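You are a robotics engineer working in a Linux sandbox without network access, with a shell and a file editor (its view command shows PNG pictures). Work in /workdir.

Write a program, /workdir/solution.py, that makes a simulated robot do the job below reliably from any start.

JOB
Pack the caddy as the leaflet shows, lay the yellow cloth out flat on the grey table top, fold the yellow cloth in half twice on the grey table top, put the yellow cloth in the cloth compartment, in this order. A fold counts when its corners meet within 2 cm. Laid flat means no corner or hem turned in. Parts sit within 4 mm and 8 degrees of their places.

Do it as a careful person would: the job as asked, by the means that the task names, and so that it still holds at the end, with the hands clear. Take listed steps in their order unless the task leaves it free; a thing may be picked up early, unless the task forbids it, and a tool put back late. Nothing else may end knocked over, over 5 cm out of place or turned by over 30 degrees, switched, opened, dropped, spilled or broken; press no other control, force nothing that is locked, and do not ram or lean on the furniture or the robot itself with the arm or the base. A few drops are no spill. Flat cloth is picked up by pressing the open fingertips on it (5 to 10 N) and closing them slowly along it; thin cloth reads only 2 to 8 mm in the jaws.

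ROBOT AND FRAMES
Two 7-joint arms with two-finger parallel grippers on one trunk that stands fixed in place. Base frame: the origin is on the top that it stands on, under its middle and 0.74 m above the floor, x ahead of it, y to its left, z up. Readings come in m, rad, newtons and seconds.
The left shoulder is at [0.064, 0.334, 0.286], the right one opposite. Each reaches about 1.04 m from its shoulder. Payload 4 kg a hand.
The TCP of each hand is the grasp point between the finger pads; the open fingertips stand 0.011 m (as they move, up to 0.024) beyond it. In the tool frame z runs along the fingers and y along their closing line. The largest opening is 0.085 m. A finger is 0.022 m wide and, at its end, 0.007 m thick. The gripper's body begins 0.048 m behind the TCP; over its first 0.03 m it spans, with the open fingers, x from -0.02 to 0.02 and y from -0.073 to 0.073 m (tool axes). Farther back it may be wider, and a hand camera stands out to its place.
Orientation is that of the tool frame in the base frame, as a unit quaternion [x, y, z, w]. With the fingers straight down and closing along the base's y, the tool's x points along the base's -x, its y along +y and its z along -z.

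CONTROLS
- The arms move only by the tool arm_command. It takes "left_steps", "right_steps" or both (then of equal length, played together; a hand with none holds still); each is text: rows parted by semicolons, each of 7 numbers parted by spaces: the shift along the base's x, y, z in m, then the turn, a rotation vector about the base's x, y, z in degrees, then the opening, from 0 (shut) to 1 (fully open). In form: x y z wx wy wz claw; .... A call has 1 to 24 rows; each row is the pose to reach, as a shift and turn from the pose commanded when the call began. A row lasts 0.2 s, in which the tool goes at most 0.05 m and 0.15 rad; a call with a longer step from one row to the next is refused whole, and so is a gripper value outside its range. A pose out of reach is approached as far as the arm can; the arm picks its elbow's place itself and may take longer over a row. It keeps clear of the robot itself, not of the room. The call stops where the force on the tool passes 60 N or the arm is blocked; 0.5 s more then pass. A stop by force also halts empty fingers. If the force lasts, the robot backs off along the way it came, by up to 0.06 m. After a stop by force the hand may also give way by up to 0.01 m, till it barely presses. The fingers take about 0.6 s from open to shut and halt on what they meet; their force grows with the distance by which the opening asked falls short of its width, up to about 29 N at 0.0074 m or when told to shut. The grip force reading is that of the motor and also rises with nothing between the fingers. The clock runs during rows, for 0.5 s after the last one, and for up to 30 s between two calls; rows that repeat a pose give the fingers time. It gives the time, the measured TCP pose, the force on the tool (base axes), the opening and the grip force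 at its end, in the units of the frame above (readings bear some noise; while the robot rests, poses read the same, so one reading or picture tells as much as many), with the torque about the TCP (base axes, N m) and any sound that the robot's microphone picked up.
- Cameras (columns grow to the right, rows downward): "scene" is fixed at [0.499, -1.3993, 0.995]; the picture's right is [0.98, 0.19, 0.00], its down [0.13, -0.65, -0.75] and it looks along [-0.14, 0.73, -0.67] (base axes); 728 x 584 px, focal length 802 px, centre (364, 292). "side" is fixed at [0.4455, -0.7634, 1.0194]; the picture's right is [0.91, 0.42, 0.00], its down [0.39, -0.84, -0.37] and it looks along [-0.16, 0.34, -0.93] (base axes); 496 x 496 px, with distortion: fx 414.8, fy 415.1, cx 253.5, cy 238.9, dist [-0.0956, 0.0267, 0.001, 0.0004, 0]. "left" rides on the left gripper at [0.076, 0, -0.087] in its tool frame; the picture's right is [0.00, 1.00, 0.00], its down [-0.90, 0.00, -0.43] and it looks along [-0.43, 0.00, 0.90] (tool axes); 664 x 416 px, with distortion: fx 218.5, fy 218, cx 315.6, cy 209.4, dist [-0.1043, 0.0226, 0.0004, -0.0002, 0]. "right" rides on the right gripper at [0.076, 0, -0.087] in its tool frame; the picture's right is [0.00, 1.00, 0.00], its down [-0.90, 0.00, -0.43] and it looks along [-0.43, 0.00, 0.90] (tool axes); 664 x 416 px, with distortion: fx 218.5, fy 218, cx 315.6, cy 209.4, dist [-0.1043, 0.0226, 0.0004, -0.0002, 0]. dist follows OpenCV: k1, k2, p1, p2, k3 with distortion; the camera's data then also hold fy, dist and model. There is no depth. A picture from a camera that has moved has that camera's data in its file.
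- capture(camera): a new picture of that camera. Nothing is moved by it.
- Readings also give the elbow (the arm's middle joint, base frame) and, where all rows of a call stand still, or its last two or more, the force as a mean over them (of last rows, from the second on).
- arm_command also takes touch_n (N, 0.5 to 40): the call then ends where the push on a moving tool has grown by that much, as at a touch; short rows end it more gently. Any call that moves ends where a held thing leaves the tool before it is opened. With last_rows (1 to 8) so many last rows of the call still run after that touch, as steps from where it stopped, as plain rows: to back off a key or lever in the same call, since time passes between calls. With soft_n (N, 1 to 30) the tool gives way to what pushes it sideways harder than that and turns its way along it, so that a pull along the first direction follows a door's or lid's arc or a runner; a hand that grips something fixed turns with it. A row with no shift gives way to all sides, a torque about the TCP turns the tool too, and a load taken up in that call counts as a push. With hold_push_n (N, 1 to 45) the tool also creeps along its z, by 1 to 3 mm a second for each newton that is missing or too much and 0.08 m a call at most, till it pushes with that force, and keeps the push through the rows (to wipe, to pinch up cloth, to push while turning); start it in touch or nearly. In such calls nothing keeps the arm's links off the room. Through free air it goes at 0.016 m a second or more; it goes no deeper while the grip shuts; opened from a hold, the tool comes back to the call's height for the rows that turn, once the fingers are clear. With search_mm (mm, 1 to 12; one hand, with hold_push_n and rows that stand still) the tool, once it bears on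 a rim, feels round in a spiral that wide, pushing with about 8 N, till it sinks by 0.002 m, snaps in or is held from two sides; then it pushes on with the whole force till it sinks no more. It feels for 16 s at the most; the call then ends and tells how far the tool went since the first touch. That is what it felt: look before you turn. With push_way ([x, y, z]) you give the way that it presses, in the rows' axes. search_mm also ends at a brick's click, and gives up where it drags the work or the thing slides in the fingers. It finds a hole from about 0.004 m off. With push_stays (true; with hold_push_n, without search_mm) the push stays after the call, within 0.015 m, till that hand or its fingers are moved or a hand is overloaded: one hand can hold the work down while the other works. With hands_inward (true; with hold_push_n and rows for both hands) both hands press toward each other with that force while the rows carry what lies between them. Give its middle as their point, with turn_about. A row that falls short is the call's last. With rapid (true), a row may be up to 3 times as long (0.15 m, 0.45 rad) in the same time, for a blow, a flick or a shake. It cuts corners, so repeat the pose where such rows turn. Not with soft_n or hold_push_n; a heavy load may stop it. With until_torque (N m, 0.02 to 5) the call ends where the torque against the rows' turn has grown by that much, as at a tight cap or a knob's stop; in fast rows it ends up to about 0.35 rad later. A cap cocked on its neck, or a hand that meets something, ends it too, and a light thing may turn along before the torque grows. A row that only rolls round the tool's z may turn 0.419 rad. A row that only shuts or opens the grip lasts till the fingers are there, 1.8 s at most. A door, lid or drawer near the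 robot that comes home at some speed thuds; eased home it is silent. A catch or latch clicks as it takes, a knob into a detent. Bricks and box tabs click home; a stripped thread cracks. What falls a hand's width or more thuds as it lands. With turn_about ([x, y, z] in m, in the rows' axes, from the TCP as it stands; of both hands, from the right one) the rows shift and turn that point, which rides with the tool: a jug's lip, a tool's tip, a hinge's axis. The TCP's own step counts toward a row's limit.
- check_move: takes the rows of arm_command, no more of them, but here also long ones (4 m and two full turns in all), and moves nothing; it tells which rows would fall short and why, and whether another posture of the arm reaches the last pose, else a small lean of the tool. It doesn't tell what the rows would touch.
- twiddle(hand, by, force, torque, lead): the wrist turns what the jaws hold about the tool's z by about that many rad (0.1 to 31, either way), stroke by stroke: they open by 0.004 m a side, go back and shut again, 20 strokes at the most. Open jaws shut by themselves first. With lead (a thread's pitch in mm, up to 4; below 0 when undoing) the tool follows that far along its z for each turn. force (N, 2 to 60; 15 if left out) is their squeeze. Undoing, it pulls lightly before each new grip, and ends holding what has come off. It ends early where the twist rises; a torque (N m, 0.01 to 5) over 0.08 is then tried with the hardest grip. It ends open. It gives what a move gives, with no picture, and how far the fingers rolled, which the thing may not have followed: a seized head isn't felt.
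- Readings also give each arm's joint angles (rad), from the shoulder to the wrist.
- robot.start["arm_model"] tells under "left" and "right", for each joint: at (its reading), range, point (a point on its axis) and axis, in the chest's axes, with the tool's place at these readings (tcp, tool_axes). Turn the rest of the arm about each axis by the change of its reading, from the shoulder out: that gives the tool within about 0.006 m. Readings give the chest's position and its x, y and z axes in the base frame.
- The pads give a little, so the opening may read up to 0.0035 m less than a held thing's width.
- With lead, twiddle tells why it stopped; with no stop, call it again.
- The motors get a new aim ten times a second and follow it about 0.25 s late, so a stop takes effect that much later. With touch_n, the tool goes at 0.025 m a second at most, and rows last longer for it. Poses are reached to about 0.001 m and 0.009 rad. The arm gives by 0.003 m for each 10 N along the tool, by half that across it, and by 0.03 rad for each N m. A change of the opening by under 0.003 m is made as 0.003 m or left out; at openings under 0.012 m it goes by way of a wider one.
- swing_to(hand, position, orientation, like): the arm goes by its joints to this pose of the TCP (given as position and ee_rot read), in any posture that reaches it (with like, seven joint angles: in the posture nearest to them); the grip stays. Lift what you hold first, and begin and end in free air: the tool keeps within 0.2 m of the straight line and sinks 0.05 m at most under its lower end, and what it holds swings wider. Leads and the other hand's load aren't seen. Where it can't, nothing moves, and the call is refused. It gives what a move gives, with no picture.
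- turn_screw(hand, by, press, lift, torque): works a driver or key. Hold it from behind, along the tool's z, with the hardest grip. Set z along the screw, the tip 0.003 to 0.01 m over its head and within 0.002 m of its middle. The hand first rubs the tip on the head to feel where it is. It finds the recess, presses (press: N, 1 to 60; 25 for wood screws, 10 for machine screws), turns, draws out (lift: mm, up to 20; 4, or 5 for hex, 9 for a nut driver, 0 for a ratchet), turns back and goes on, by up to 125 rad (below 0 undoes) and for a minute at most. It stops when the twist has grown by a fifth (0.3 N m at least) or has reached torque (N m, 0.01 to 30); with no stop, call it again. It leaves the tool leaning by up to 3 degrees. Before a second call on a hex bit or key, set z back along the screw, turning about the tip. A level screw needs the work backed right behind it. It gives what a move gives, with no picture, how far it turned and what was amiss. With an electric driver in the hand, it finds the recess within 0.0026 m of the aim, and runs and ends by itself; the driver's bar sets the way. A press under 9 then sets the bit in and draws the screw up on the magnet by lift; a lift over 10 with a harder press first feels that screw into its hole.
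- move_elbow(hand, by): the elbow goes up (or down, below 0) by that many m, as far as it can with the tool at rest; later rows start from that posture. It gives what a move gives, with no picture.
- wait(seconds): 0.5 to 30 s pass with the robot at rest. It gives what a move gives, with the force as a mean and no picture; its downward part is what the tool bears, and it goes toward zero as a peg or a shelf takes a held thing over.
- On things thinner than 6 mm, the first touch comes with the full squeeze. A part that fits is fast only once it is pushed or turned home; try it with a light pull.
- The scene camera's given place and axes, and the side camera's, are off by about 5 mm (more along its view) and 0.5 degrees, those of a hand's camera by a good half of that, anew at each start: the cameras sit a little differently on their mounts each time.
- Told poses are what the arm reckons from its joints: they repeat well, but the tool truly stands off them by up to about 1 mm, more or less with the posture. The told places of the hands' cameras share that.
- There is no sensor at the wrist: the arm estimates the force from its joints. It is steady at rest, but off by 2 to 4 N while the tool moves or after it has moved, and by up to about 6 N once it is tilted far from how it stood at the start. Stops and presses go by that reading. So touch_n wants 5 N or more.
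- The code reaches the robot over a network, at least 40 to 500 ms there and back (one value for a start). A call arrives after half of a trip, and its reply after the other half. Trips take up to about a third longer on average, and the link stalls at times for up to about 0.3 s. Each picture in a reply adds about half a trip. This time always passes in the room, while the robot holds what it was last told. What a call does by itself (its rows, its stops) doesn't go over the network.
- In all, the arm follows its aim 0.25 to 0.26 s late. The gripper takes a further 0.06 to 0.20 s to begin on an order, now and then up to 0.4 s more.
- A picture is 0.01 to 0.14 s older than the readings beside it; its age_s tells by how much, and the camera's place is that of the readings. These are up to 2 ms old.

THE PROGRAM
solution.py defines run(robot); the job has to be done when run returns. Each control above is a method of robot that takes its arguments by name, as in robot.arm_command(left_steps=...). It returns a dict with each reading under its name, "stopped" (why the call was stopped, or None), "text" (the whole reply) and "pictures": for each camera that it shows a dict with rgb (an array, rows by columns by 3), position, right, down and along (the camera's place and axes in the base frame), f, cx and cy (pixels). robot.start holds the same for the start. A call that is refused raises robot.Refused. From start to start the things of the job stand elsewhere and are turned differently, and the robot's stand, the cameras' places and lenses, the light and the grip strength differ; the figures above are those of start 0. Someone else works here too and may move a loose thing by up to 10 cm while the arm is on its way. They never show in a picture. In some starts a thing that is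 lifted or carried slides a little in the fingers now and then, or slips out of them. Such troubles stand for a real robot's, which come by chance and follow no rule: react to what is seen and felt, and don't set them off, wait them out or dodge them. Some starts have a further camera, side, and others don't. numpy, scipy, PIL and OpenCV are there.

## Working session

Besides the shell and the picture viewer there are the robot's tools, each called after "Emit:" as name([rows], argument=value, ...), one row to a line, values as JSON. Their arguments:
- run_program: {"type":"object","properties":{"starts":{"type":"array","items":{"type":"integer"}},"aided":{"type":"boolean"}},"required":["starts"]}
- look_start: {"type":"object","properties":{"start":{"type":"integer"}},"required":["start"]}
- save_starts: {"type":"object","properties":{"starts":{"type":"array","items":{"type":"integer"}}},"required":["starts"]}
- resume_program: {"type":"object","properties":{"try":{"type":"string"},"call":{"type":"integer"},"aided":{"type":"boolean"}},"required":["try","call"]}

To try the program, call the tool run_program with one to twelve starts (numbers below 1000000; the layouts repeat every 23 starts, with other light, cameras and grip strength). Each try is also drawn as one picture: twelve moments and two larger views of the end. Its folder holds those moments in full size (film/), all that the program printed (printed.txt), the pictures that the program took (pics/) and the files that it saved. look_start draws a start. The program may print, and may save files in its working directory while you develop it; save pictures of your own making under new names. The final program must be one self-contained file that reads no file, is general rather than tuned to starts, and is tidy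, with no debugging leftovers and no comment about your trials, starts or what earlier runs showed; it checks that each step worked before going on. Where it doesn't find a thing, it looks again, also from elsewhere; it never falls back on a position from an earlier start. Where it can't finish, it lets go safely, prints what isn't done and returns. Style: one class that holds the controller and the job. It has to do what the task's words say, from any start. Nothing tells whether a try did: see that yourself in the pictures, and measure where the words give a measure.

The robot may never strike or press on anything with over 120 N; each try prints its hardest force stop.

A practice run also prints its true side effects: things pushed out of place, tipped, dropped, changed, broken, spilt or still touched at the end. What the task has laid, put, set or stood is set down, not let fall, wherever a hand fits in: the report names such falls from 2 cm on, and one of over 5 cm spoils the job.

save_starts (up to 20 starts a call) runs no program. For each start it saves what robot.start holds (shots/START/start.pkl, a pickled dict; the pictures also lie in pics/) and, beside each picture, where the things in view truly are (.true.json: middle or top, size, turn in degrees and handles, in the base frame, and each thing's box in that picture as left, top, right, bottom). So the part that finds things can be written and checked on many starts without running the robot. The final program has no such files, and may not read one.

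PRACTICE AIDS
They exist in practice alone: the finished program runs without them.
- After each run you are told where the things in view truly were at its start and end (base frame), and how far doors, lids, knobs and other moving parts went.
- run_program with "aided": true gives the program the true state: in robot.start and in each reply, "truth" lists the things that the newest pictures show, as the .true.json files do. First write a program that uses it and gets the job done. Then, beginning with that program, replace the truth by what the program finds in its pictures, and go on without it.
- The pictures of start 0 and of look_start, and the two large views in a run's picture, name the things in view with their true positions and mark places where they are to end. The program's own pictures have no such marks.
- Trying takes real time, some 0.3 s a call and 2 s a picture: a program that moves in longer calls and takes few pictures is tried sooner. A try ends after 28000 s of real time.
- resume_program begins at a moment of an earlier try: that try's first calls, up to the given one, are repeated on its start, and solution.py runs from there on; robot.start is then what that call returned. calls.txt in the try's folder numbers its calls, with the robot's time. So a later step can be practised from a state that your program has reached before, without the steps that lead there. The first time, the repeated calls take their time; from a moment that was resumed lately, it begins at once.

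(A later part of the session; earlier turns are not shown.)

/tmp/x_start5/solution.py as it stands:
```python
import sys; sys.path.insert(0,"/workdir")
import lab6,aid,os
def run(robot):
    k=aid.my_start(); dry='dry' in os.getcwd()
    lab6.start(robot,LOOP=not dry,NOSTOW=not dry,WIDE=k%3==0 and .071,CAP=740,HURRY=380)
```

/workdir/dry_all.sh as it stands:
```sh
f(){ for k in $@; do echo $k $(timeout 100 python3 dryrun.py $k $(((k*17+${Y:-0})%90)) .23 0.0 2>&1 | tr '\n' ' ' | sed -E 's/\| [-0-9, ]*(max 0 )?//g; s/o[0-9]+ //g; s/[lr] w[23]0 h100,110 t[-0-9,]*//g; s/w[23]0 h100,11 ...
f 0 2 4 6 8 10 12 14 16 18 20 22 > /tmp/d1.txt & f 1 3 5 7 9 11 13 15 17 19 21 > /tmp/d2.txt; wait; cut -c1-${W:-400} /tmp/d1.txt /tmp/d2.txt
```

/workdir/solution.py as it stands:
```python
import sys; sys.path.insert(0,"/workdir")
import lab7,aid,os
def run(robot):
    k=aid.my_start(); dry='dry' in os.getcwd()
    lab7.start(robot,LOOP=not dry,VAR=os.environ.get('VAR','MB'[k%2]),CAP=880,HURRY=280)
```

```bash
cd /workdir; cat t39.py; for d in runs/080_* runs/081_*; do echo "== $d"; grep -E -A2 "^f2" $d/printed.txt | cut -c1-260 | grep -v -E "^(unfold|flat|f1|--)"; done | head -120
```

```text
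import sys,pickle,re
from core import *
from scipy.spatial.transform import Rotation as R
def mm(x): return ','.join(str(int(round(v*1000))) for v in x)
def C(s):
    t={a['name']:a for a in s['truth'] or []}.get('yellow cloth'); return t and np.array(t['own_corners'])
def tip(s,h): return np.array(s['read'][h+'_position'])+R.from_quat(s['read'][h+'_ee_rot']).apply([0,0,.024])
for st in sys.argv[2:]:
    S=pickle.load(open(f'runs/{sys.argv[1]}_start{st}/shots.pkl','rb')); bottom=None; i=0
    while i<len(S):
        if S[i]['tag']!='low': i+=1; continue
        j=i
        while j<len(S) and S[j]['tag']=='low': j+=1
        if j+1>=len(S) or S[j]['tag']!='hang': i=j; continue
        a,b=tip(S[i],'left'),tip(S[i],'right'); f=across(unit((a-b)[:2])); mid=(a+b)[:2]/2
        e=(tip(S[j+1],'left')+tip(S[j+1],'right'))[:2]/2; f*=np.sign((e-mid)@f); C0=C(S[i-1]); d0=(C0[:,:2]-mid)@f
        if np.linalg.norm(a-b)>.2: bottom=d0>0
        else:
            o=np.lexsort((d0>0,~bottom)); h=min(HANDS,key=lambda h:np.linalg.norm(C0[:,:2].mean(0)-tip(S[i],h)[:2])); side=unit(tip(S[i],h)[:2]-mid); t=tip(S[i],h)[:2]
            print(st,f'shot{i} inner(b,a) outer(b,a): start',mm(((C0[:,:2]-t)@f)[o]),'out',mm(((C0[:,:2]-t)@side)[o]))
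            for k in range(i,j):
                if S[k]['cam']==h: t=tip(S[k],h)[:2]; print('    low',f"w{S[k]['read'][h+'_width']*1e4:.0f}",mm(((C(S[k])[:,:2]-t)@f)[o]),'out',mm(((C(S[k])[:,:2]-t)@side)[o]))
            t=tip(S[j],h); print('    hang',mm((t[2]-C(S[j])[:,2])[o]),'out',mm(((C(S[j])[:,:2]-t[:2])@side)[o]),'f',mm(((C(S[j])[:,:2]-t[:2])@f)[o]))
            E=C(S[j+1]); E[:,:2]-=E[:,:2].mean(0); print('    end back',mm((-E[:,:2]@f)[o]),'out',mm((E[:,:2]@side)[o]),'z',mm(E[o,2]))
        i=j
== runs/080_start74
f2[165]372s m4 L0.3 p 0.1 0.1 o39=27,20 o39=27 l w27 h133,134 t r* w27 h120,119 t-119,-101,103,117
  hang w27,27 z21,5,1,21 | 12,12,1 -8,-11,5 -11,-4,9 6,3,16 max 30  | S10 157,141,149,146 1.01 BAD
f2[333]728s m10 L0.3 p 0.1 0.0 o39=8,27 l w8 h131,130 t-19,-6,137 r* w27 h98,0 t5,58 o39=32 r* w32 h97,14 t7,65 o45=32 r* w32 h94,15 t6,72 o33=0 o39=0 r* w0 h0,0 t24 o71=0 o39=0 r* w0 h0,0 t23 MISSNot done: lay out, fold and stow the cloth (time cap).
 end 868s
== runs/080_start75
== runs/080_start76
f2[247]515s m4 L0.3 p 0.1 0.1 o39=29,20 o39=29 l w29 h116,125 t r* w29 h109,114 t-104,-102,96,115
  hang w29,29 z4,23,25,8 | -8,-5,1 11,8,1 -9,-13,2 5,10,14 max 29  | S16 149,146,150,149 0.98 BAD
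== runs/080_start77
f2[302]648s m9 L0.3 p 0.3 0.0 o39=28,20 l* w28 h111,119 t-118,-106,116,124 r w20 h126,116 t122
  hang w28,20 z21,24,19,32 | 5,-24,1 -3,-5,1 -7,13,1 6,16,2 max 40  | S19 132,119,129,145 1.07 BAD
== runs/080_start78
f2[130]326s m3 L0.3 p 0.1 0.1 o39=27 o71=27 l w27 h119,119 t r* w27 h113,111 t-104,-103,102,108
  hang w27,27 z3,17,19,17 | 8,4,1 -10,-14,2 0,5,6 1,5,6 max 25  | S9 141,145,148,145 0.99 ok
stow[153] | S10 154,154,113,123 1.05 BAD max 16 K -52,64,16 -56,55,10 -65,57,15 -51,50,7 max 16 redo
== runs/080_start79
== runs/080_start80
f2[189]458s m5 L0.3 p 0.1 0.1 o39=30,19 l* w27 h110,128 t-113,-98,117,118 r w19 h111,128 t
  hang w27,19 z25,35,28,19 | -5,10,1 4,21,1 -5,-18,5 6,-13,14 max 40  | S13 151,132,137,172 1.02 BAD
== runs/080_start81
== runs/080_start82
f2[209]468s m5 L0.3 p 0.1 0.1 o39=28,32 l w28 h116,119 t r* w32 h123,123 t-122,-122,109,120
  hang w28,32 z16,16,17,31 | 19,-7,0 -5,-1,4 -7,2,6 -7,6,7 max 29  | S13 148,147,146,145 0.98 ok
stow[233] | S14 150,150,133,131 1.01 ok max 25 K -58,52,29 -64,64,22 -65,70,35 -64,45,7 max 25 DONE
== runs/080_start83
f2[215]469s m1 L0.3 p 0.2 0.0 o39=22,29 o39=22 l* w22 h121,125 t-120,-103,102,125 r w29 h132,128 t
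  hang w22,29 z1,1,20,20 | 9,20,1 -11,-23,2 10,24,3 -8,-22,4 max 51  | S16 174,143,143,157 0.98 BAD
== runs/080_start84
f2[190]474s m3 L0.3 p 0.1 0.1 o39=15 o71=29 l* w29 h109,114 t-94,-67,98,99 r w15 h131,127 t
  hang w29,15 z15,53,26,21 | -16,2,1 2,7,1 -6,-5,3 20,-3,8 max 36  | S13 147,140,151,145 1.03 BAD
== runs/080_start85
f2[204]450s m5 L0.3 p 0.1 0.1 o39=32,35 l w32 h120,125 t r* w35 h123,125 t-119,-116,107,120
  hang w32,35 z19,26,16,23 | 1,7,1 -6,2,2 8,-9,3 -3,0,9 max 18  | S13 146,147,147,145 0.99 ok
stow[222] | S14 150,146,108,115 1.11 BAD max 24 K -59,62,17 -46,61,32 -67,72,32 -58,65,36 max 24 redo
== runs/081_start86
== runs/081_start87
== runs/081_start88
f2[431]948s m18 p 0.0 0.3 o39=21,17 l w21 h133,131 t r* w17 h129,128 t-131,-105,120,121 o39=21 r* w21 h131,125 t-132,-98,115,125 o45=21 r* w21 h129,124 t-131,-101,117,129 o33=21 r* w21 h129,132 t-131,-102,98,130 o55=23 r* w21 h127,131 t-128,-99,84,130 MISSNot 
 end 1064s
== runs/081_start89
== runs/081_start90
f2[160]386s m11 p 0.0 0.3 o39=24,21 l w24 h114,139 t r* w21 h94,131 t-139,-117,122,132 o39=39,27 l w39 h122,131 t r* w27 h119,122 t-139,-118,88,121
  hang w39,27 z1,1,49,28 | 7,-50,1 -37,-18,2 43,59,5 -13,9,8 max 112  | S11 205,219,140,148 0.83 BAD
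== runs/081_start91
== runs/081_start92
f2[145]406s m20 p 0.0 0.3 o39=20,17 l w20 h127,130 t r* w17 h127,131 t-127,-120,125,134 o39=20 r* w20 h124,131 t-124,-104,106,134 o45=17 r* w17 h107,133 t-130,-103,108,136 o33=20 r* w20 h137,128 t-138,-86,89,132 o55=20 r* w20 h121,130 t-137,-68,68,133 MISS | S
== runs/081_start93
== runs/081_start94
f2[331]792s m18 p 0.3 0.0 o39=17,29 l* w17 h114,127 t-118,-93,113,118 r w29 h118,126 t o39=19 l* w19 h107,120 t-108,-87,95,104 o45=19 l* w19 h106,113 t-109,-87,95,103 o33=19 l* w19 h95,119 t-95,-81,94,103 o55=77 l* w77 h90,107 t-86,-80,75,89 MISS | S22 200,146
 end 911s
== runs/081_start95
== runs/081_start96
== runs/081_start97
```

```bash
cd /workdir; ls; for f in lab*.py exp*.py sol*.py; do [ -f $f ] && echo "$f: $(head -1 $f | cut -c1-150)"; done 2>/dev/null; for n in $(seq 63 81); do p=$(printf "%03d" $n); d=$(ls -d runs/${p}_* 2>/dev/null | head -1); echo "$p n=$(ls -d runs/${p}_* | wc -l) $(ls $d | tr '\n' ' ' | cut -c1-100)"; done
```

```text
__pycache__
aid.py
build.py
ca.py
core.py
crop.py
dev.py
dry.py
dry_all.sh
dryrun.py
fake.py
fk.py
full.py
fv.py
hook3.py
hook5.py
hv.py
lab.py
lab2.py
lab3.py
lab4.py
lab5.py
lab6.py
lab7.py
m1.py
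mont.py
off.py
pick.py
pics
pk.py
pv.py
q.bak
queue.txt
runs
shots
show.py
sol_batch.py
solution.py
src
src_bak_034
src_bak_035
src_bak_037
src_bak_041
src_bak_045
src_bak_061
src_bak_062
src_bak_063
src_bak_074
src_bak_075
src_bak_077
src_bak_080
start0
sv.py
t1.py
t10.py
t11.py
t12.py
t13.py
t14.py
t15.py
t16.py
t17.py
t18.py
t19.py
t2.py
t20.py
t21.py
t22.py
t23.py
t24.py
t25.py
t26.py
t27.py
t28.py
t3.py
t30.py
t31.py
t32.py
t33.py
t34.py
t35.py
t36.py
t37.py
t38.py
t39.py
t4.py
t40.py
t41.py
t5.py
t6.py
t7.py
t8.py
t9.py
top.py
v
lab.py: """cloth experiments"""
lab2.py: """experiments on folds, unfolding and carrying; no packing"""
lab3.py: """fold experiments from a resumed flat state"""
lab4.py: """cloth cycles with truth; no packing"""
lab5.py: """folding by the middle line"""
lab6.py: """cloth cycles with truth, mid-line folds"""
lab7.py: """ledge pinch: mid-line (M) or carry-over (B) second fold"""
sol_batch.py: import sys; sys.path.insert(0,"/workdir")
solution.py: import sys; sys.path.insert(0,"/workdir")
063 n=12 calls.txt film film.png log.txt pics printed.txt shots.pkl solution.py 
064 n=1 calls.txt film film.png log.txt pics printed.txt shots.pkl solution.py 
065 n=1 calls.txt film film.png log.txt pics printed.txt shots.pkl solution.py 
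066 n=1 calls.txt film film.png log.txt pics printed.txt shots.pkl solution.py 
067 n=1 calls.txt film film.png log.txt pics printed.txt shots.pkl solution.py 
068 n=1 calls.txt film film.png log.txt pics printed.txt shots.pkl solution.py 
069 n=1 calls.txt film film.png log.txt pics printed.txt shots.pkl solution.py 
070 n=1 calls.txt film film.png log.txt pics printed.txt shots.pkl solution.py 
071 n=1 calls.txt film film.png log.txt pics printed.txt shots.pkl solution.py 
072 n=1 calls.txt film film.png log.txt pics printed.txt shots.pkl solution.py 
073 n=1 calls.txt film film.png log.txt pics printed.txt shots.pkl solution.py 
074 n=1 calls.txt film film.png log.txt pics printed.txt shots.pkl solution.py 
075 n=12 calls.txt film film.png log.txt pics printed.txt shots.pkl solution.py 
076 n=1 calls.txt film film.png log.txt pics printed.txt shots.pkl solution.py 
077 n=1 calls.txt film film.png log.txt pics printed.txt shots.pkl solution.py 
078 n=12 film film.png pics printed.txt solution.py 
079 n=12 calls.txt film film.png log.txt pics printed.txt shots.pkl solution.py 
080 n=12 calls.txt film film.png log.txt pics printed.txt shots.pkl solution.py 
081 n=12 calls.txt film film.png log.txt pics printed.txt shots.pkl solution.py 
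```

```bash
cd /workdir; for d in runs/07[4-9]_*; do grep -E -A1 "^f2" $d/printed.txt | grep -v -E "^(unfold|flat|f1|--|stow| end)" | tr '\n' ' ' | sed -E 's/ h[0-9]+,[0-9]+//g; s/ t[-0-9,]*//g; s/f2\[/\n[/g' | cut -c1-190 | sed "s#^\[#${d#runs/} [#" ; echo; done | grep -v '^$' | head -70
```

```text
075_start51 [165]378s m4 p 0.3 0.1 w19,19 lying 0.25 z 65,1 MISS | S11 288,122,283,138 1.07 BAD 49A 45A 44a 34A 44a 42a 36a 36A 37A 52A 95g25> 80A 80A 80A 81A 95g33> 90g49s 91g44s 94g36sNot done: lay ou
075_start55 [163]405s m4 p 0.3 0.1 w15,20 lying 0.16 z 2,69 MISS | S10 264,130,276,137 1.07 BAD 47A 48a 36a 35a 34a 47A 63A 60A 57a 43A 56A 72A 95g14>Not done: lay out, fold and stowhe cloth (time cap).
075_start56 [201]468s m4 p 0.2 0.1 w35,19 lying 0.00 z 65,82 | 0,-1,6 0,1,1 -53,-30,6 -49,-36,24 max 54 | 0,-1,2 0,1,1 16,11,16 41,14,1 max 42  | S12 124,161,148,157 1.04 BAD 28a 26a 34A 59A 90g28> 90g2
075_start57 [120]273s m6 p 0.2 0.2 w19,19 lying 0.01 z 65,20 | 0,4,1 0,-4,7 -2,1,18 -121,-119,11 max 174 | 0,4,1 0,-4,4 2,2,10 -97,-127,10 max 164  | S8 146,145,144,147 1.00 ok 
075_start57 [359]802s m8 p 0.2 0.2 w13,29 lying 0.11 z 2,76 MISS | S27 142,268,126,283 1.01 BAD 46A 42A 43a 43A 38aNot done: lay out, fold and stowhe cloth (time cap). 
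075_start59 [162]400s m5 p 0.1 0.3 w19,30 lying 0.00 z 66,47 | 3,-3,11 -3,3,2 -19,-6,21 -100,-118,14 max 146 | 3,-2,7 -3,2,3 -1,-3,14 -100,-121,9 max 148  | S11 145,147,145,141 1.00 ok 
075_start60 [305]760s m4 p 0.1 0.3 w21,17 lying 0.20 z 88,1 MISS | S19 287,142,274,144 0.99 ok >-0 
075_start60 [330]822s m0 p 0.1 0.2 w17,23 lying 0.00 z 75,1 | -2,0,1 2,0,7 -5,4,9 -109,-117,21 max 156 | -2,-1,1 2,1,3 -6,6,4 -81,-122,13 max 145  | S21 135,153,135,145 1.02 BAD 25a 46A 88g27> 92g21s 93
f2 m4 p 0.1 0.2 w 29,96 hang -18,39,1 3,76,24 18,67,8 33,33,1 | held 12,25,2 -12,-25,1 -2,-20,14 18,37,1 max 68 | free 12,25,2 -12,-25,1 -3,-19,14 18,37,1 max 67 | S3 140,138,187,180 0.92 BA
079_start62 [228]501s m1 L0.3 p 0.2 0.1   o39 l* w20 r w20 
079_start63 [179]406s m1 L0.3 p 0.2 0.1   o71 l w24 r* w28 
079_start63 [295]668s m7 L0.3 p 0.2 0.2   o71 l* w24 r w24 
079_start66 [145]394s m7 L0.3 p 0.0 0.3   o39 l w23 r* w23 
079_start66 [294]773s m7 L0.3 p 0.2 0.2   o39 l* w36 r w21 
079_start67 [243]633s m6 L0.3 p 0.4 0.0   o71 l* w29 r w25 
079_start68 [372]811s m5 L0.3 p 0.3 0.0   o39 l* w19 r w19 
079_start69 [249]599s m6 L0.3 p 0.1 0.2   o71 l* w26 r w36 
079_start70 [105]276s m10 L0 p 0.3 0.0   o39 l w21 r* w21 
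```

```bash
cd /workdir; for d in runs/079_* runs/076_* runs/077_*; do grep -E -A4 "^f2" $d/printed.txt | grep -v -E "^(unfold|flat|f1|--| end)" | cut -c1-230 | sed "s#^f2#${d#runs/} f2#"; done | head -60; python3 t39.py 080 82 85 78
```

```text
079_start62 f2[228]501s m1 L0.3 p 0.2 0.1
  o39 l* w20 h128,124 t-130,-119,103,123 r w20 h145,130 t
  o71 l* w32 h101,96 t-102,-90,71,95 r w29 h115,106 t
  hang w32,29 z31,45,43,56 | 4,19,2 -16,-14,6 11,-15,7 0,11,10 max 39  | S16 140,153,149,143 1.04 BAD 27a 25a 24a 25a 22a 21a 26a 30ANot done: lay out, fold and stow the cloth (time cap).
079_start63 f2[179]406s m1 L0.3 p 0.2 0.1
  o71 l w24 h116,103 t r* w28 h109,98 t-105,-102,84,96
  hang w24,28 z28,31,33,42 | -4,-17,1 -5,2,1 -2,13,1 12,1,1 max 30  | S11 104,114,133,140 1.12 BAD 21a 48A 84A 96g10 HURRY
079_start63 f2[295]668s m7 L0.3 p 0.2 0.2
  o71 l* w24 h113,109 t-116,-101,77,108 r w24 h118,115 t
  hang w24,24 z42,16,20,44 | 16,9,1 -11,-10,1 -14,-11,3 9,12,6 max 37  | S18 162,143,145,144 1.02 BAD 28a 31A 37A 31a 36ANot done: lay out, fold and stow the cloth (time cap).
079_start66 f2[145]394s m7 L0.3 p 0.0 0.3
  o39 l w23 h121,114 t r* w23 h127,118 t-125,-122,114,114
  o71 r* w36 h109,103 t-98,-85,89,97
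  hang w23,36 z51,33,46,34 | -4,-8,1 6,1,1 -10,-5,1 7,12,2 max 22  | S10 148,142,143,155 0.99 BAD
stow[175] | S11 150,128,134,149 1.05 BAD max 17 K 73,61,26 59,60,7 61,55,8 56,63,7 max 17 redo
079_start66 f2[294]773s m7 L0.3 p 0.2 0.2
  o39 l* w36 h123,126 t-121,-118,121,124 r w21 h120,130 t
  o71 l* w36 h98,105 t-99,-97,101,105 r w27 h86,99 t
  hang w36,27 z36,52,36,30 | 6,10,1 -6,0,2 -4,-4,11 4,-6,16 max 17  | S18 143,141,150,149 0.98 BAD
stow[323] | S19 146,138,148,150 0.97 ok max 10 K 73,52,7 66,48,36 68,53,34 75,46,26 max 10 DONE
079_start67 f2[243]633s m6 L0.3 p 0.4 0.0
  o71 l* w29 h101,114 t-102,-101,105,114 r w25 h99,117 t
  o39 r w25 h108,114 t
  hang w29,25 z35,32,19,36 | 4,3,1 3,0,2 -8,-4,4 1,1,10 max 14  | S16 142,133,144,154 1.01 BAD
stow[271] | S17 136,137,132,142 1.06 ok max 15 K 74,56,17 74,41,7 77,54,12 69,55,9 max 15 DONE
079_start68 f2[372]811s m5 L0.3 p 0.3 0.0
  o39 l* w19 h133,135 t-128,-119,122,129 r w19 h126,132 t
  o71 l* w96 h113,90 t-109,-107,75,81 r w28 h105,96 t
  o55 l* w99 h102,107 t-95,-94,94,100
  o33 l* w109 h112,123 t-108,-108,108,116
079_start69 f2[249]599s m6 L0.3 p 0.1 0.2
  o71 l* w26 h115,105 t-112,-84,85,94 r w36 h96,102 t
  hang w26,36 z63,35,26,56 | 23,16,1 -7,-9,1 -19,-13,3 3,6,10 max 48  | S18 131,152,145,138 1.05 BAD 26a 21a 20a 20a 20a 19aNot done: lay out, fold and stow the cloth (time cap).
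079_start70 f2[105]276s m10 L0 p 0.3 0.0
  o39 l w21 h139,132 t r* w21 h124,135 t-122,-121,119,131
  o71 l w32 h95,125 t r* w32 h108,108 t-110,-107,89,103
  o55 l w32 h96,124 t
  o33 l w23 h113,123 t
076_start47 f2 m4 p 0.1 0.2 w 29,96 hang -18,39,1 3,76,24 18,67,8 33,33,1 | held 12,25,2 -12,-25,1 -2,-20,14 18,37,1 max 68 | free 12,25,2 -12,-25,1 -3,-19,14 18,37,1 max 67 | S3 140,138,187,180 0.92 BAD end 346s
82 shot23 inner(b,a) outer(b,a): start -140,146,-141,135 out 14,4,18,1
    low w32 -121,120,-122,109 out 10,7,13,2
    hang 131,131,130,116 out 8,3,11,0 f -8,-6,-12,22
    end back 7,5,7,-19 out 3,-1,6,-7 z 6,4,7,0
85 shot24 inner(b,a) outer(b,a): start -143,126,-141,141 out 7,1,8,15
    low w35 -119,107,-116,119 out 8,0,9,15
    hang 131,121,124,128 out 7,-1,8,13 f 3,0,-19,9
    end back 7,-8,3,-1 out 2,-9,0,7 z 2,3,9,1
78 shot19 inner(b,a) outer(b,a): start -137,147,-140,143 out 10,3,11,6
    low w27 -103,108,-103,102 out 23,17,24,18
    hang 113,127,111,113 out 2,-11,2,2 f -3,7,-7,13
    end back 0,10,-1,-8 out 4,-13,5,3 z 6,2,6,1
```

```bash
cd /workdir; for n in 064 065 066 067 068 069 070 071 072 073 074 076 077; do d=$(ls -d runs/${n}_*); echo "$d $(stat -c %y $d/solution.py | cut -c12-19) $(stat -c %y $d/printed.txt | cut -c12-19) $(grep -o ' t=[0-9]*' $d/log.txt | sed -n '1p;$p' | tr '\n' ' ') rt=$(grep -o 'rt=[0-9]*' $d/log.txt | cut -c4- | paste -sd+ | bc)"; done; cat runs/077_*/solution.py; tail -25 lab5.py | cut -c1-220; cat runs/080_start78/printed.txt | cut -c1-200; sed -n 125,134p runs/080_start78/calls.txt | cut -c1-150
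```

```text
runs/064_start47 23:32:12 23:41:44  t=225  t=271  rt=
runs/065_start47 23:44:08 23:45:39  t=225  t=260  rt=
runs/066_start47 23:49:58 23:55:23  t=225  t=334  rt=
runs/067_start47 23:57:50 00:02:30  t=225  t=343  rt=
runs/068_start47 00:04:41 00:06:17  t=225  t=259  rt=
runs/069_start47 00:06:57 00:08:26  t=225  t=255  rt=
runs/070_start47 00:09:04 00:11:01  t=225  t=263  rt=
runs/071_start47 00:11:38 00:12:39  t=225  t=250  rt=
runs/072_start47 00:14:36 00:16:23  t=225  t=256  rt=
runs/073_start47 00:17:06 00:18:38  t=225  t=253  rt=
runs/074_start47 00:19:14 00:21:01  t=225  t=258  rt=
runs/076_start47 01:29:46 01:36:13  t=225  t=346  rt=
runs/077_start47 01:39:51 01:52:07  t=225  t=408  rt=
import sys; sys.path.insert(0,'/workdir')
from lab5 import *
def run(robot): go(robot,'063_start47',[Q(bias=-.0025,k=1),probe([(0,.08,8,.018,0),(-.08,.05,15,.018,0),(.08,.05,5,.018,0),(0,.05,8,.018,0),(-.08,.065,8,.008,0),(.08,.065,8,.03,0)])])
        s.cloth=(plan['frame'].mean(0)+f*(v.end[-1][0]-.06))[None]
        o,_=s.see_cloth(); s.has_size(o); return o
def Q(**k): return V(**{**dict(opening=.04,inset=.014,bias=0,clear=.02,sweep=[(-.1,.02),(.0,-.03)],end=[(.08,.025),(.115,.01),(.13,.007)],wide=.002,force=8,gap=.02,out=.03,keep=1,fwd=.01),**k})
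def go(robot,base,vs,**k):
    d=N(robot); vars(d).update(k)
    try:
        d.setup(base,my_start()); o,_=d.see_cloth()
        for v in vs:
            if o is not None: o=d.one(o,v) if not callable(v) else v(d,o)
    except Exception: traceback.print_exc()
    print(f" end {d.state['time']:.0f}s"); d.dump()
def probe(specs):
    def f(s,o):
        fr=close_frame_of(o); way=s.loose[0]; fr=np.roll(fr,-np.argmax((fr+np.roll(fr,-1,0))@way),0); line=unit(fr[1]-fr[0]); mid=fr[:2].mean(0)
        top=s.near; bot=[i for i in range(4) if i not in top]
        def L(): C=s.peek('pr'); return np.array([np.linalg.norm(np.diff(C[k,:2],axis=0)) for k in(top,bot)])
        for x,op,force,inset,pitch in specs:
            p=mid+x*line-inset*way; a=L()
            pl=max((s.plan_hands({h:level([p,p],0)+[[0,0,0],[0,0,.04]]},{h:np.full(2,angle_of(across(line)))},{h:[op,0]},steady=True,leans=pitch*way) for h in HANDS),key=lambda p:p[0])
            (h,path),=pl[2].items()
            s.pinch({h:path[0]},{h:np.zeros(2)},force); b=L(); w=s.width(h); s.move({h:raised(s.pose(h),.035)},.02); c=L()
            print(f'\n x{x*1000:.0f} o{op*1000:.0f} F{force} i{inset*1000:.0f} p{path[0][4:6]@way:.1f} w{w*1e4:.0f},{s.width(h)*1e4:.0f}',mm([b-a,c-a]),end='')
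            s.move({h:raised(s.pose(h),-.035)},.02); s.let_go([h],op,{h:np.zeros(2)}); print(' back',mm([L()-a]),end='')
        s.see_cloth(); return None
    return f
; 21A 28A 93g28> 90g24s 96g8P 97g8s 97g9
flat[95] S6 sides 283 276 277 274 z 2 3 3 1 >-17
f1[105]278s m13 L0.3 p 0.0 0.0 o39=19,19 l w19 h116,123 t-119,115 r w19 h123,124 t-118,118
  hang w19,19 z20,17,19,19 | 2,4,-1 0,-3,-2  | S8 294,142,282,142 1.00 ok
f2[130]326s m3 L0.3 p 0.1 0.1 o39=27 o71=27 l w27 h119,119 t r* w27 h113,111 t-104,-103,102,108
  hang w27,27 z3,17,19,17 | 8,4,1 -10,-14,2 0,5,6 1,5,6 max 25  | S9 141,145,148,145 0.99 ok
stow[153] | S10 154,154,113,123 1.05 BAD max 16 K -52,64,16 -56,55,10 -65,57,15 -51,50,7 max 16 redo

unfold 23a 46; 45A 58a 33A! 23a 34A 71ANot done: lay out, fold and stow the cloth (time cap).
 end 770s
125 318.2 s move_elbow
126 318.4 s capture
127 319.8 s arm_command
128 322.9 s arm_command
129 325.6 s arm_command
130 325.8 s capture
131 335.8 s arm_command
132 341.2 s arm_command
133 342.8 s arm_command
134 343.9 s arm_command
bash: bc: command not found
bash: bc: command not found
bash: bc: command not found
bash: bc: command not found
bash: bc: command not found
bash: bc: command not found
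bash: bc: command not found
bash: bc: command not found
bash: bc: command not found
bash: bc: command not found
bash: bc: command not found
bash: bc: command not found
bash: bc: command not found
```

```bash
cd /workdir; cat runs/077_*/printed.txt | cut -c1-250; grep -n -A14 "def setup" lab*.py | cut -c1-240 | head -30; grep -n -A3 "def peek" lab*.py | cut -c1-240; sed -n 1,200p src/d_sight.py | grep -n -E "def " ; sed -n 1,200p src/e_room.py | grep -n -E "def "; grep -n "def " src/b_geom.py | cut -c1-70 | tr '\n' ';'
```

```text
f1 m21 p 0.1 0.0 w 20,20 hang 1,-141,14 5,139,14 5,145,15 3,-138,16 | held -4,4,8 -7,-7,1 | free -5,3,8 -7,-8,1 | S1 143,282,144,294 1.00 ok
 x0 o80 F8 i18 p0.0 w100,100 -84,-78 -101,-76 back -16,-38
 x-80 o50 F15 i18 p0.0 w108,108 -24,-18 -38,-6 back -4,14
 x80 o50 F5 i18 p0.0 w100,100 -19,-16 -45,-11 back -8,8
 x0 o50 F8 i18 p0.0 w23,23 -42,-36 -65,-57 back -1,2
 x-80 o65 F8 i8 p0.0 w36,36 -40,-40 -46,-48 back -17,-23
 x80 o65 F8 i30 p0.0 w64,64 18,-13 19,-26 back 1,-7 end 408s
lab3.py:7:    def setup(s,base,st):
lab3.py-8-        T=layout(st); true_room(s,T)
lab3.py-9-        if not os.path.exists(f'/workdir/runs/{base}/shots.pkl'): s.cloth=BENCH[None]; return
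lab3.py-10-        S=pickle.load(open(f'/workdir/runs/{base}/shots.pkl','rb'))
lab3.py-11-        s.mount['right']=[x['mount'] for x in S if x['cam']=='right'][-1]
lab3.py-12-        s.parts={n:(np.r_[T[n]['centre'][:2],0],UP) for n in PARTS}; s.cloth=BENCH[None]
lab3.py-13-    def peek(s,tag='p'):
lab3.py-14-        if s.PICS:
lab3.py-15-            for h in HANDS: s.cap(h,tag)
lab3.py-16-        s.scene(tag); return s.C()
lab3.py-17-    def rel(s,tag):
lab3.py-18-        """own corners along/outward from the first positions of the far corners"""
lab3.py-19-        C=s.peek(tag); f=s.plan['forward']; far=[i for i in range(4) if i not in s.near]; R=[]
lab3.py-20-        for i in s.near:
lab3.py-21-            j=min(far,key=lambda j:abs((s.C0[i]-s.C0[j])[:2]@across(f))); out=across(f)*np.sign((s.C0[j]-s.C0.mean(0))[:2]@across(f))
lab2.py:6:    def peek(s): s.scene('p'); return s.C()
lab2.py-7-    def pull_taut(s,o,p):
lab2.py-8-        n=len(p); r=Dev.pull_taut(s,o,p)
lab2.py-9-        if r: print(f"{'X' if np.linalg.norm(p[-1].spot[1]-p[-1].spot[0])>.285 else 'P'}{p[-1].depth*1000:.0f}",end='')
--
lab3.py:13:    def peek(s,tag='p'):
lab3.py-14-        if s.PICS:
lab3.py-15-            for h in HANDS: s.cap(h,tag)
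lab3.py-16-        s.scene(tag); return s.C()
4:    def look(self, camera="right"):
7:    def view_of(self, picture, camera):
23:    def past_fingers(self, view, hand):
39:    def table_grey(self, view):
45:    def evidence(self, view, colour):
71:    def eye(self, view):
77:    def project(self, view, points):
89:    def cast(self, view, pixels, height):
98:    def sample(self, view, image, points):
103:    def viewpoint(self, hand, target, height, yaw):
4:    def find_leaflet(self, views, near=None):
9:        def rim(inset):
18:        def score(frames):
34:    def room_distance(self, points):
46:    def in_caddy(self, points):
51:    def seat(self, name, frame=None):
55:    def parts_over_caddy(self, held, frame=None):
58:    def match_caddy(self, view, held, middle, reach, yaws, cell):
87:    def find_caddy(self, view, held=()):
98:    def hole_rims(self, view, frame, reach, hidden):
120:    def rim_errors(self, view, frame, rims):
124:    def gauge_caddy(self, view, held=(), tolerance=0.0006):
140:    def calibrate(self, views):
142:        def errors(values):
3:def unit(vector):;7:def heading(angle):;11:def angle_of(vector):;15:def across(vector):;19:def raised(pose, height):;23:def from_above(poses):;30:def leaned(pose, lean):;35:def attitude(poses):;43:def tip_reach(opening):;49:def tip_pose(point, yaw, lean=(0, 0), opening=0.0):;58:def opened(pose, opening):;63:def tip_of(pose):;67:def wrist_of(poses):;71:def level(points, height):;77:def circle(count):;81:def placed(frame, points):;87:def moved(points, shift):;92:def from_box(beyond):;97:def evenly(loop, spacing):;104:def area_of(outline):;108:def middle_of(outline):;113:def corners_of(outline):;115:    def angle(ahead, behind):;134:def refit(outline, frame, band, reach):;150:def frame_of(outline):;159:def close_frame_of(outline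):;164:def square_near(frame):;171:def sides_of(frame):;175:def nearest(outline, point):;179:def climb(score, start, steps, halvings):;
```

```bash
cd /workdir; cat queue.txt | head -3; cat q.bak | head -3; for n in $(seq 20 61); do p=$(printf "%03d" $n); c=$(ls -d runs/${p}_* | wc -l); d=$(ls -d runs/${p}_*|head -1); [ $c = 1 ] && echo -n "$p $(stat -c %y $d/solution.py | cut -c12-19)-$(stat -c %y $d/printed.txt | cut -c15-19); "; done; echo; grep -n "INSET" src_bak_077/a_head.py runs/079_start62/solution.py; cat runs/079_start62/solution.py; sed -n 40,66p src/b_geom.py
```

```text
0.025 0.0 0.05
020 11:55:09-56:38; 021 11:57:32-58:14; 022 11:59:20-00:03; 030 14:19:41-30:57; 031 14:31:45-34:44; 032 14:35:25-38:06; 038 16:06:45-19:50; 039 16:22:16-26:42; 040 16:27:25-29:42; 042 17:11:15-33:09; 043 17:34:46-39:20; 044 17:42:51-47:00; 046 19:24:35-31:56; 047 19:32:58-34:29; 048 19:35:07-36:32; 049 19:37:07-39:22; 050 19:48:22-55:02; 051 19:59:34-06:07; 052 20:06:46-09:00; 053 20:09:42-10:27; 054 20:11:15-12:06; 055 20:12:51-13:40; 056 20:15:15-19:39; 057 20:20:19-22:26; 058 20:24:42-30:55; 059 20:31:35-37:21; 060 20:38:03-44:35; 061 20:45:24-52:22; 
src_bak_077/a_head.py:87:FOLD_OPENING, FOLD_INSETS, FOLD_LEAN = 0.039, (0.014, 0.018), 0.3
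import sys; sys.path.insert(0,"/workdir")
import lab6,aid,os
def run(robot):
    k=aid.my_start()
    A,B=(.039,.071,.055,.033,.063,.045),(.071,.039,.063,.033,.055,.045)
    lab6.start(robot,LOOP='dry' not in os.getcwd(),OPS=(A,(A,B)[k%2]),LEANS=((.3,.3),(0,.3),(.3,0))[k//2%3])
    return lean * Rotation.from_quat(np.stack([-np.sin(yaw / 2), np.cos(yaw / 2), zero, zero], -1))


def tip_reach(opening):
    """How far the fingertips stand beyond the TCP; they swing on links as they open."""
    link = 0.0571
    return TIP - link * (1 - np.sqrt(1 - (opening / 2 / link - 0.094) ** 2))


def tip_pose(point, yaw, lean=(0, 0), opening=0.0):
    """The pose that puts the lowest edge of the fingertips at a point's height, over it."""
    pose = np.array([*point, yaw, *lean, opening], float)
    turn = attitude(pose).as_matrix()
    pose[:3] -= turn[:, 2] * tip_reach(opening)
    pose[2] += abs(turn[2, 0]) * FINGER_WIDTH / 2 + abs(turn[2, 1]) * opening / 2
    return pose


def opened(pose, opening):
    """A pose with another opening and the fingertips as far down as before."""
    return np.r_[tip_of(pose) - attitude(pose).apply([0, 0, tip_reach(opening)]), pose[3:6], opening]


def tip_of(pose):
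    return pose[:3] + attitude(pose).apply([0, 0, tip_reach(pose[6])])
```

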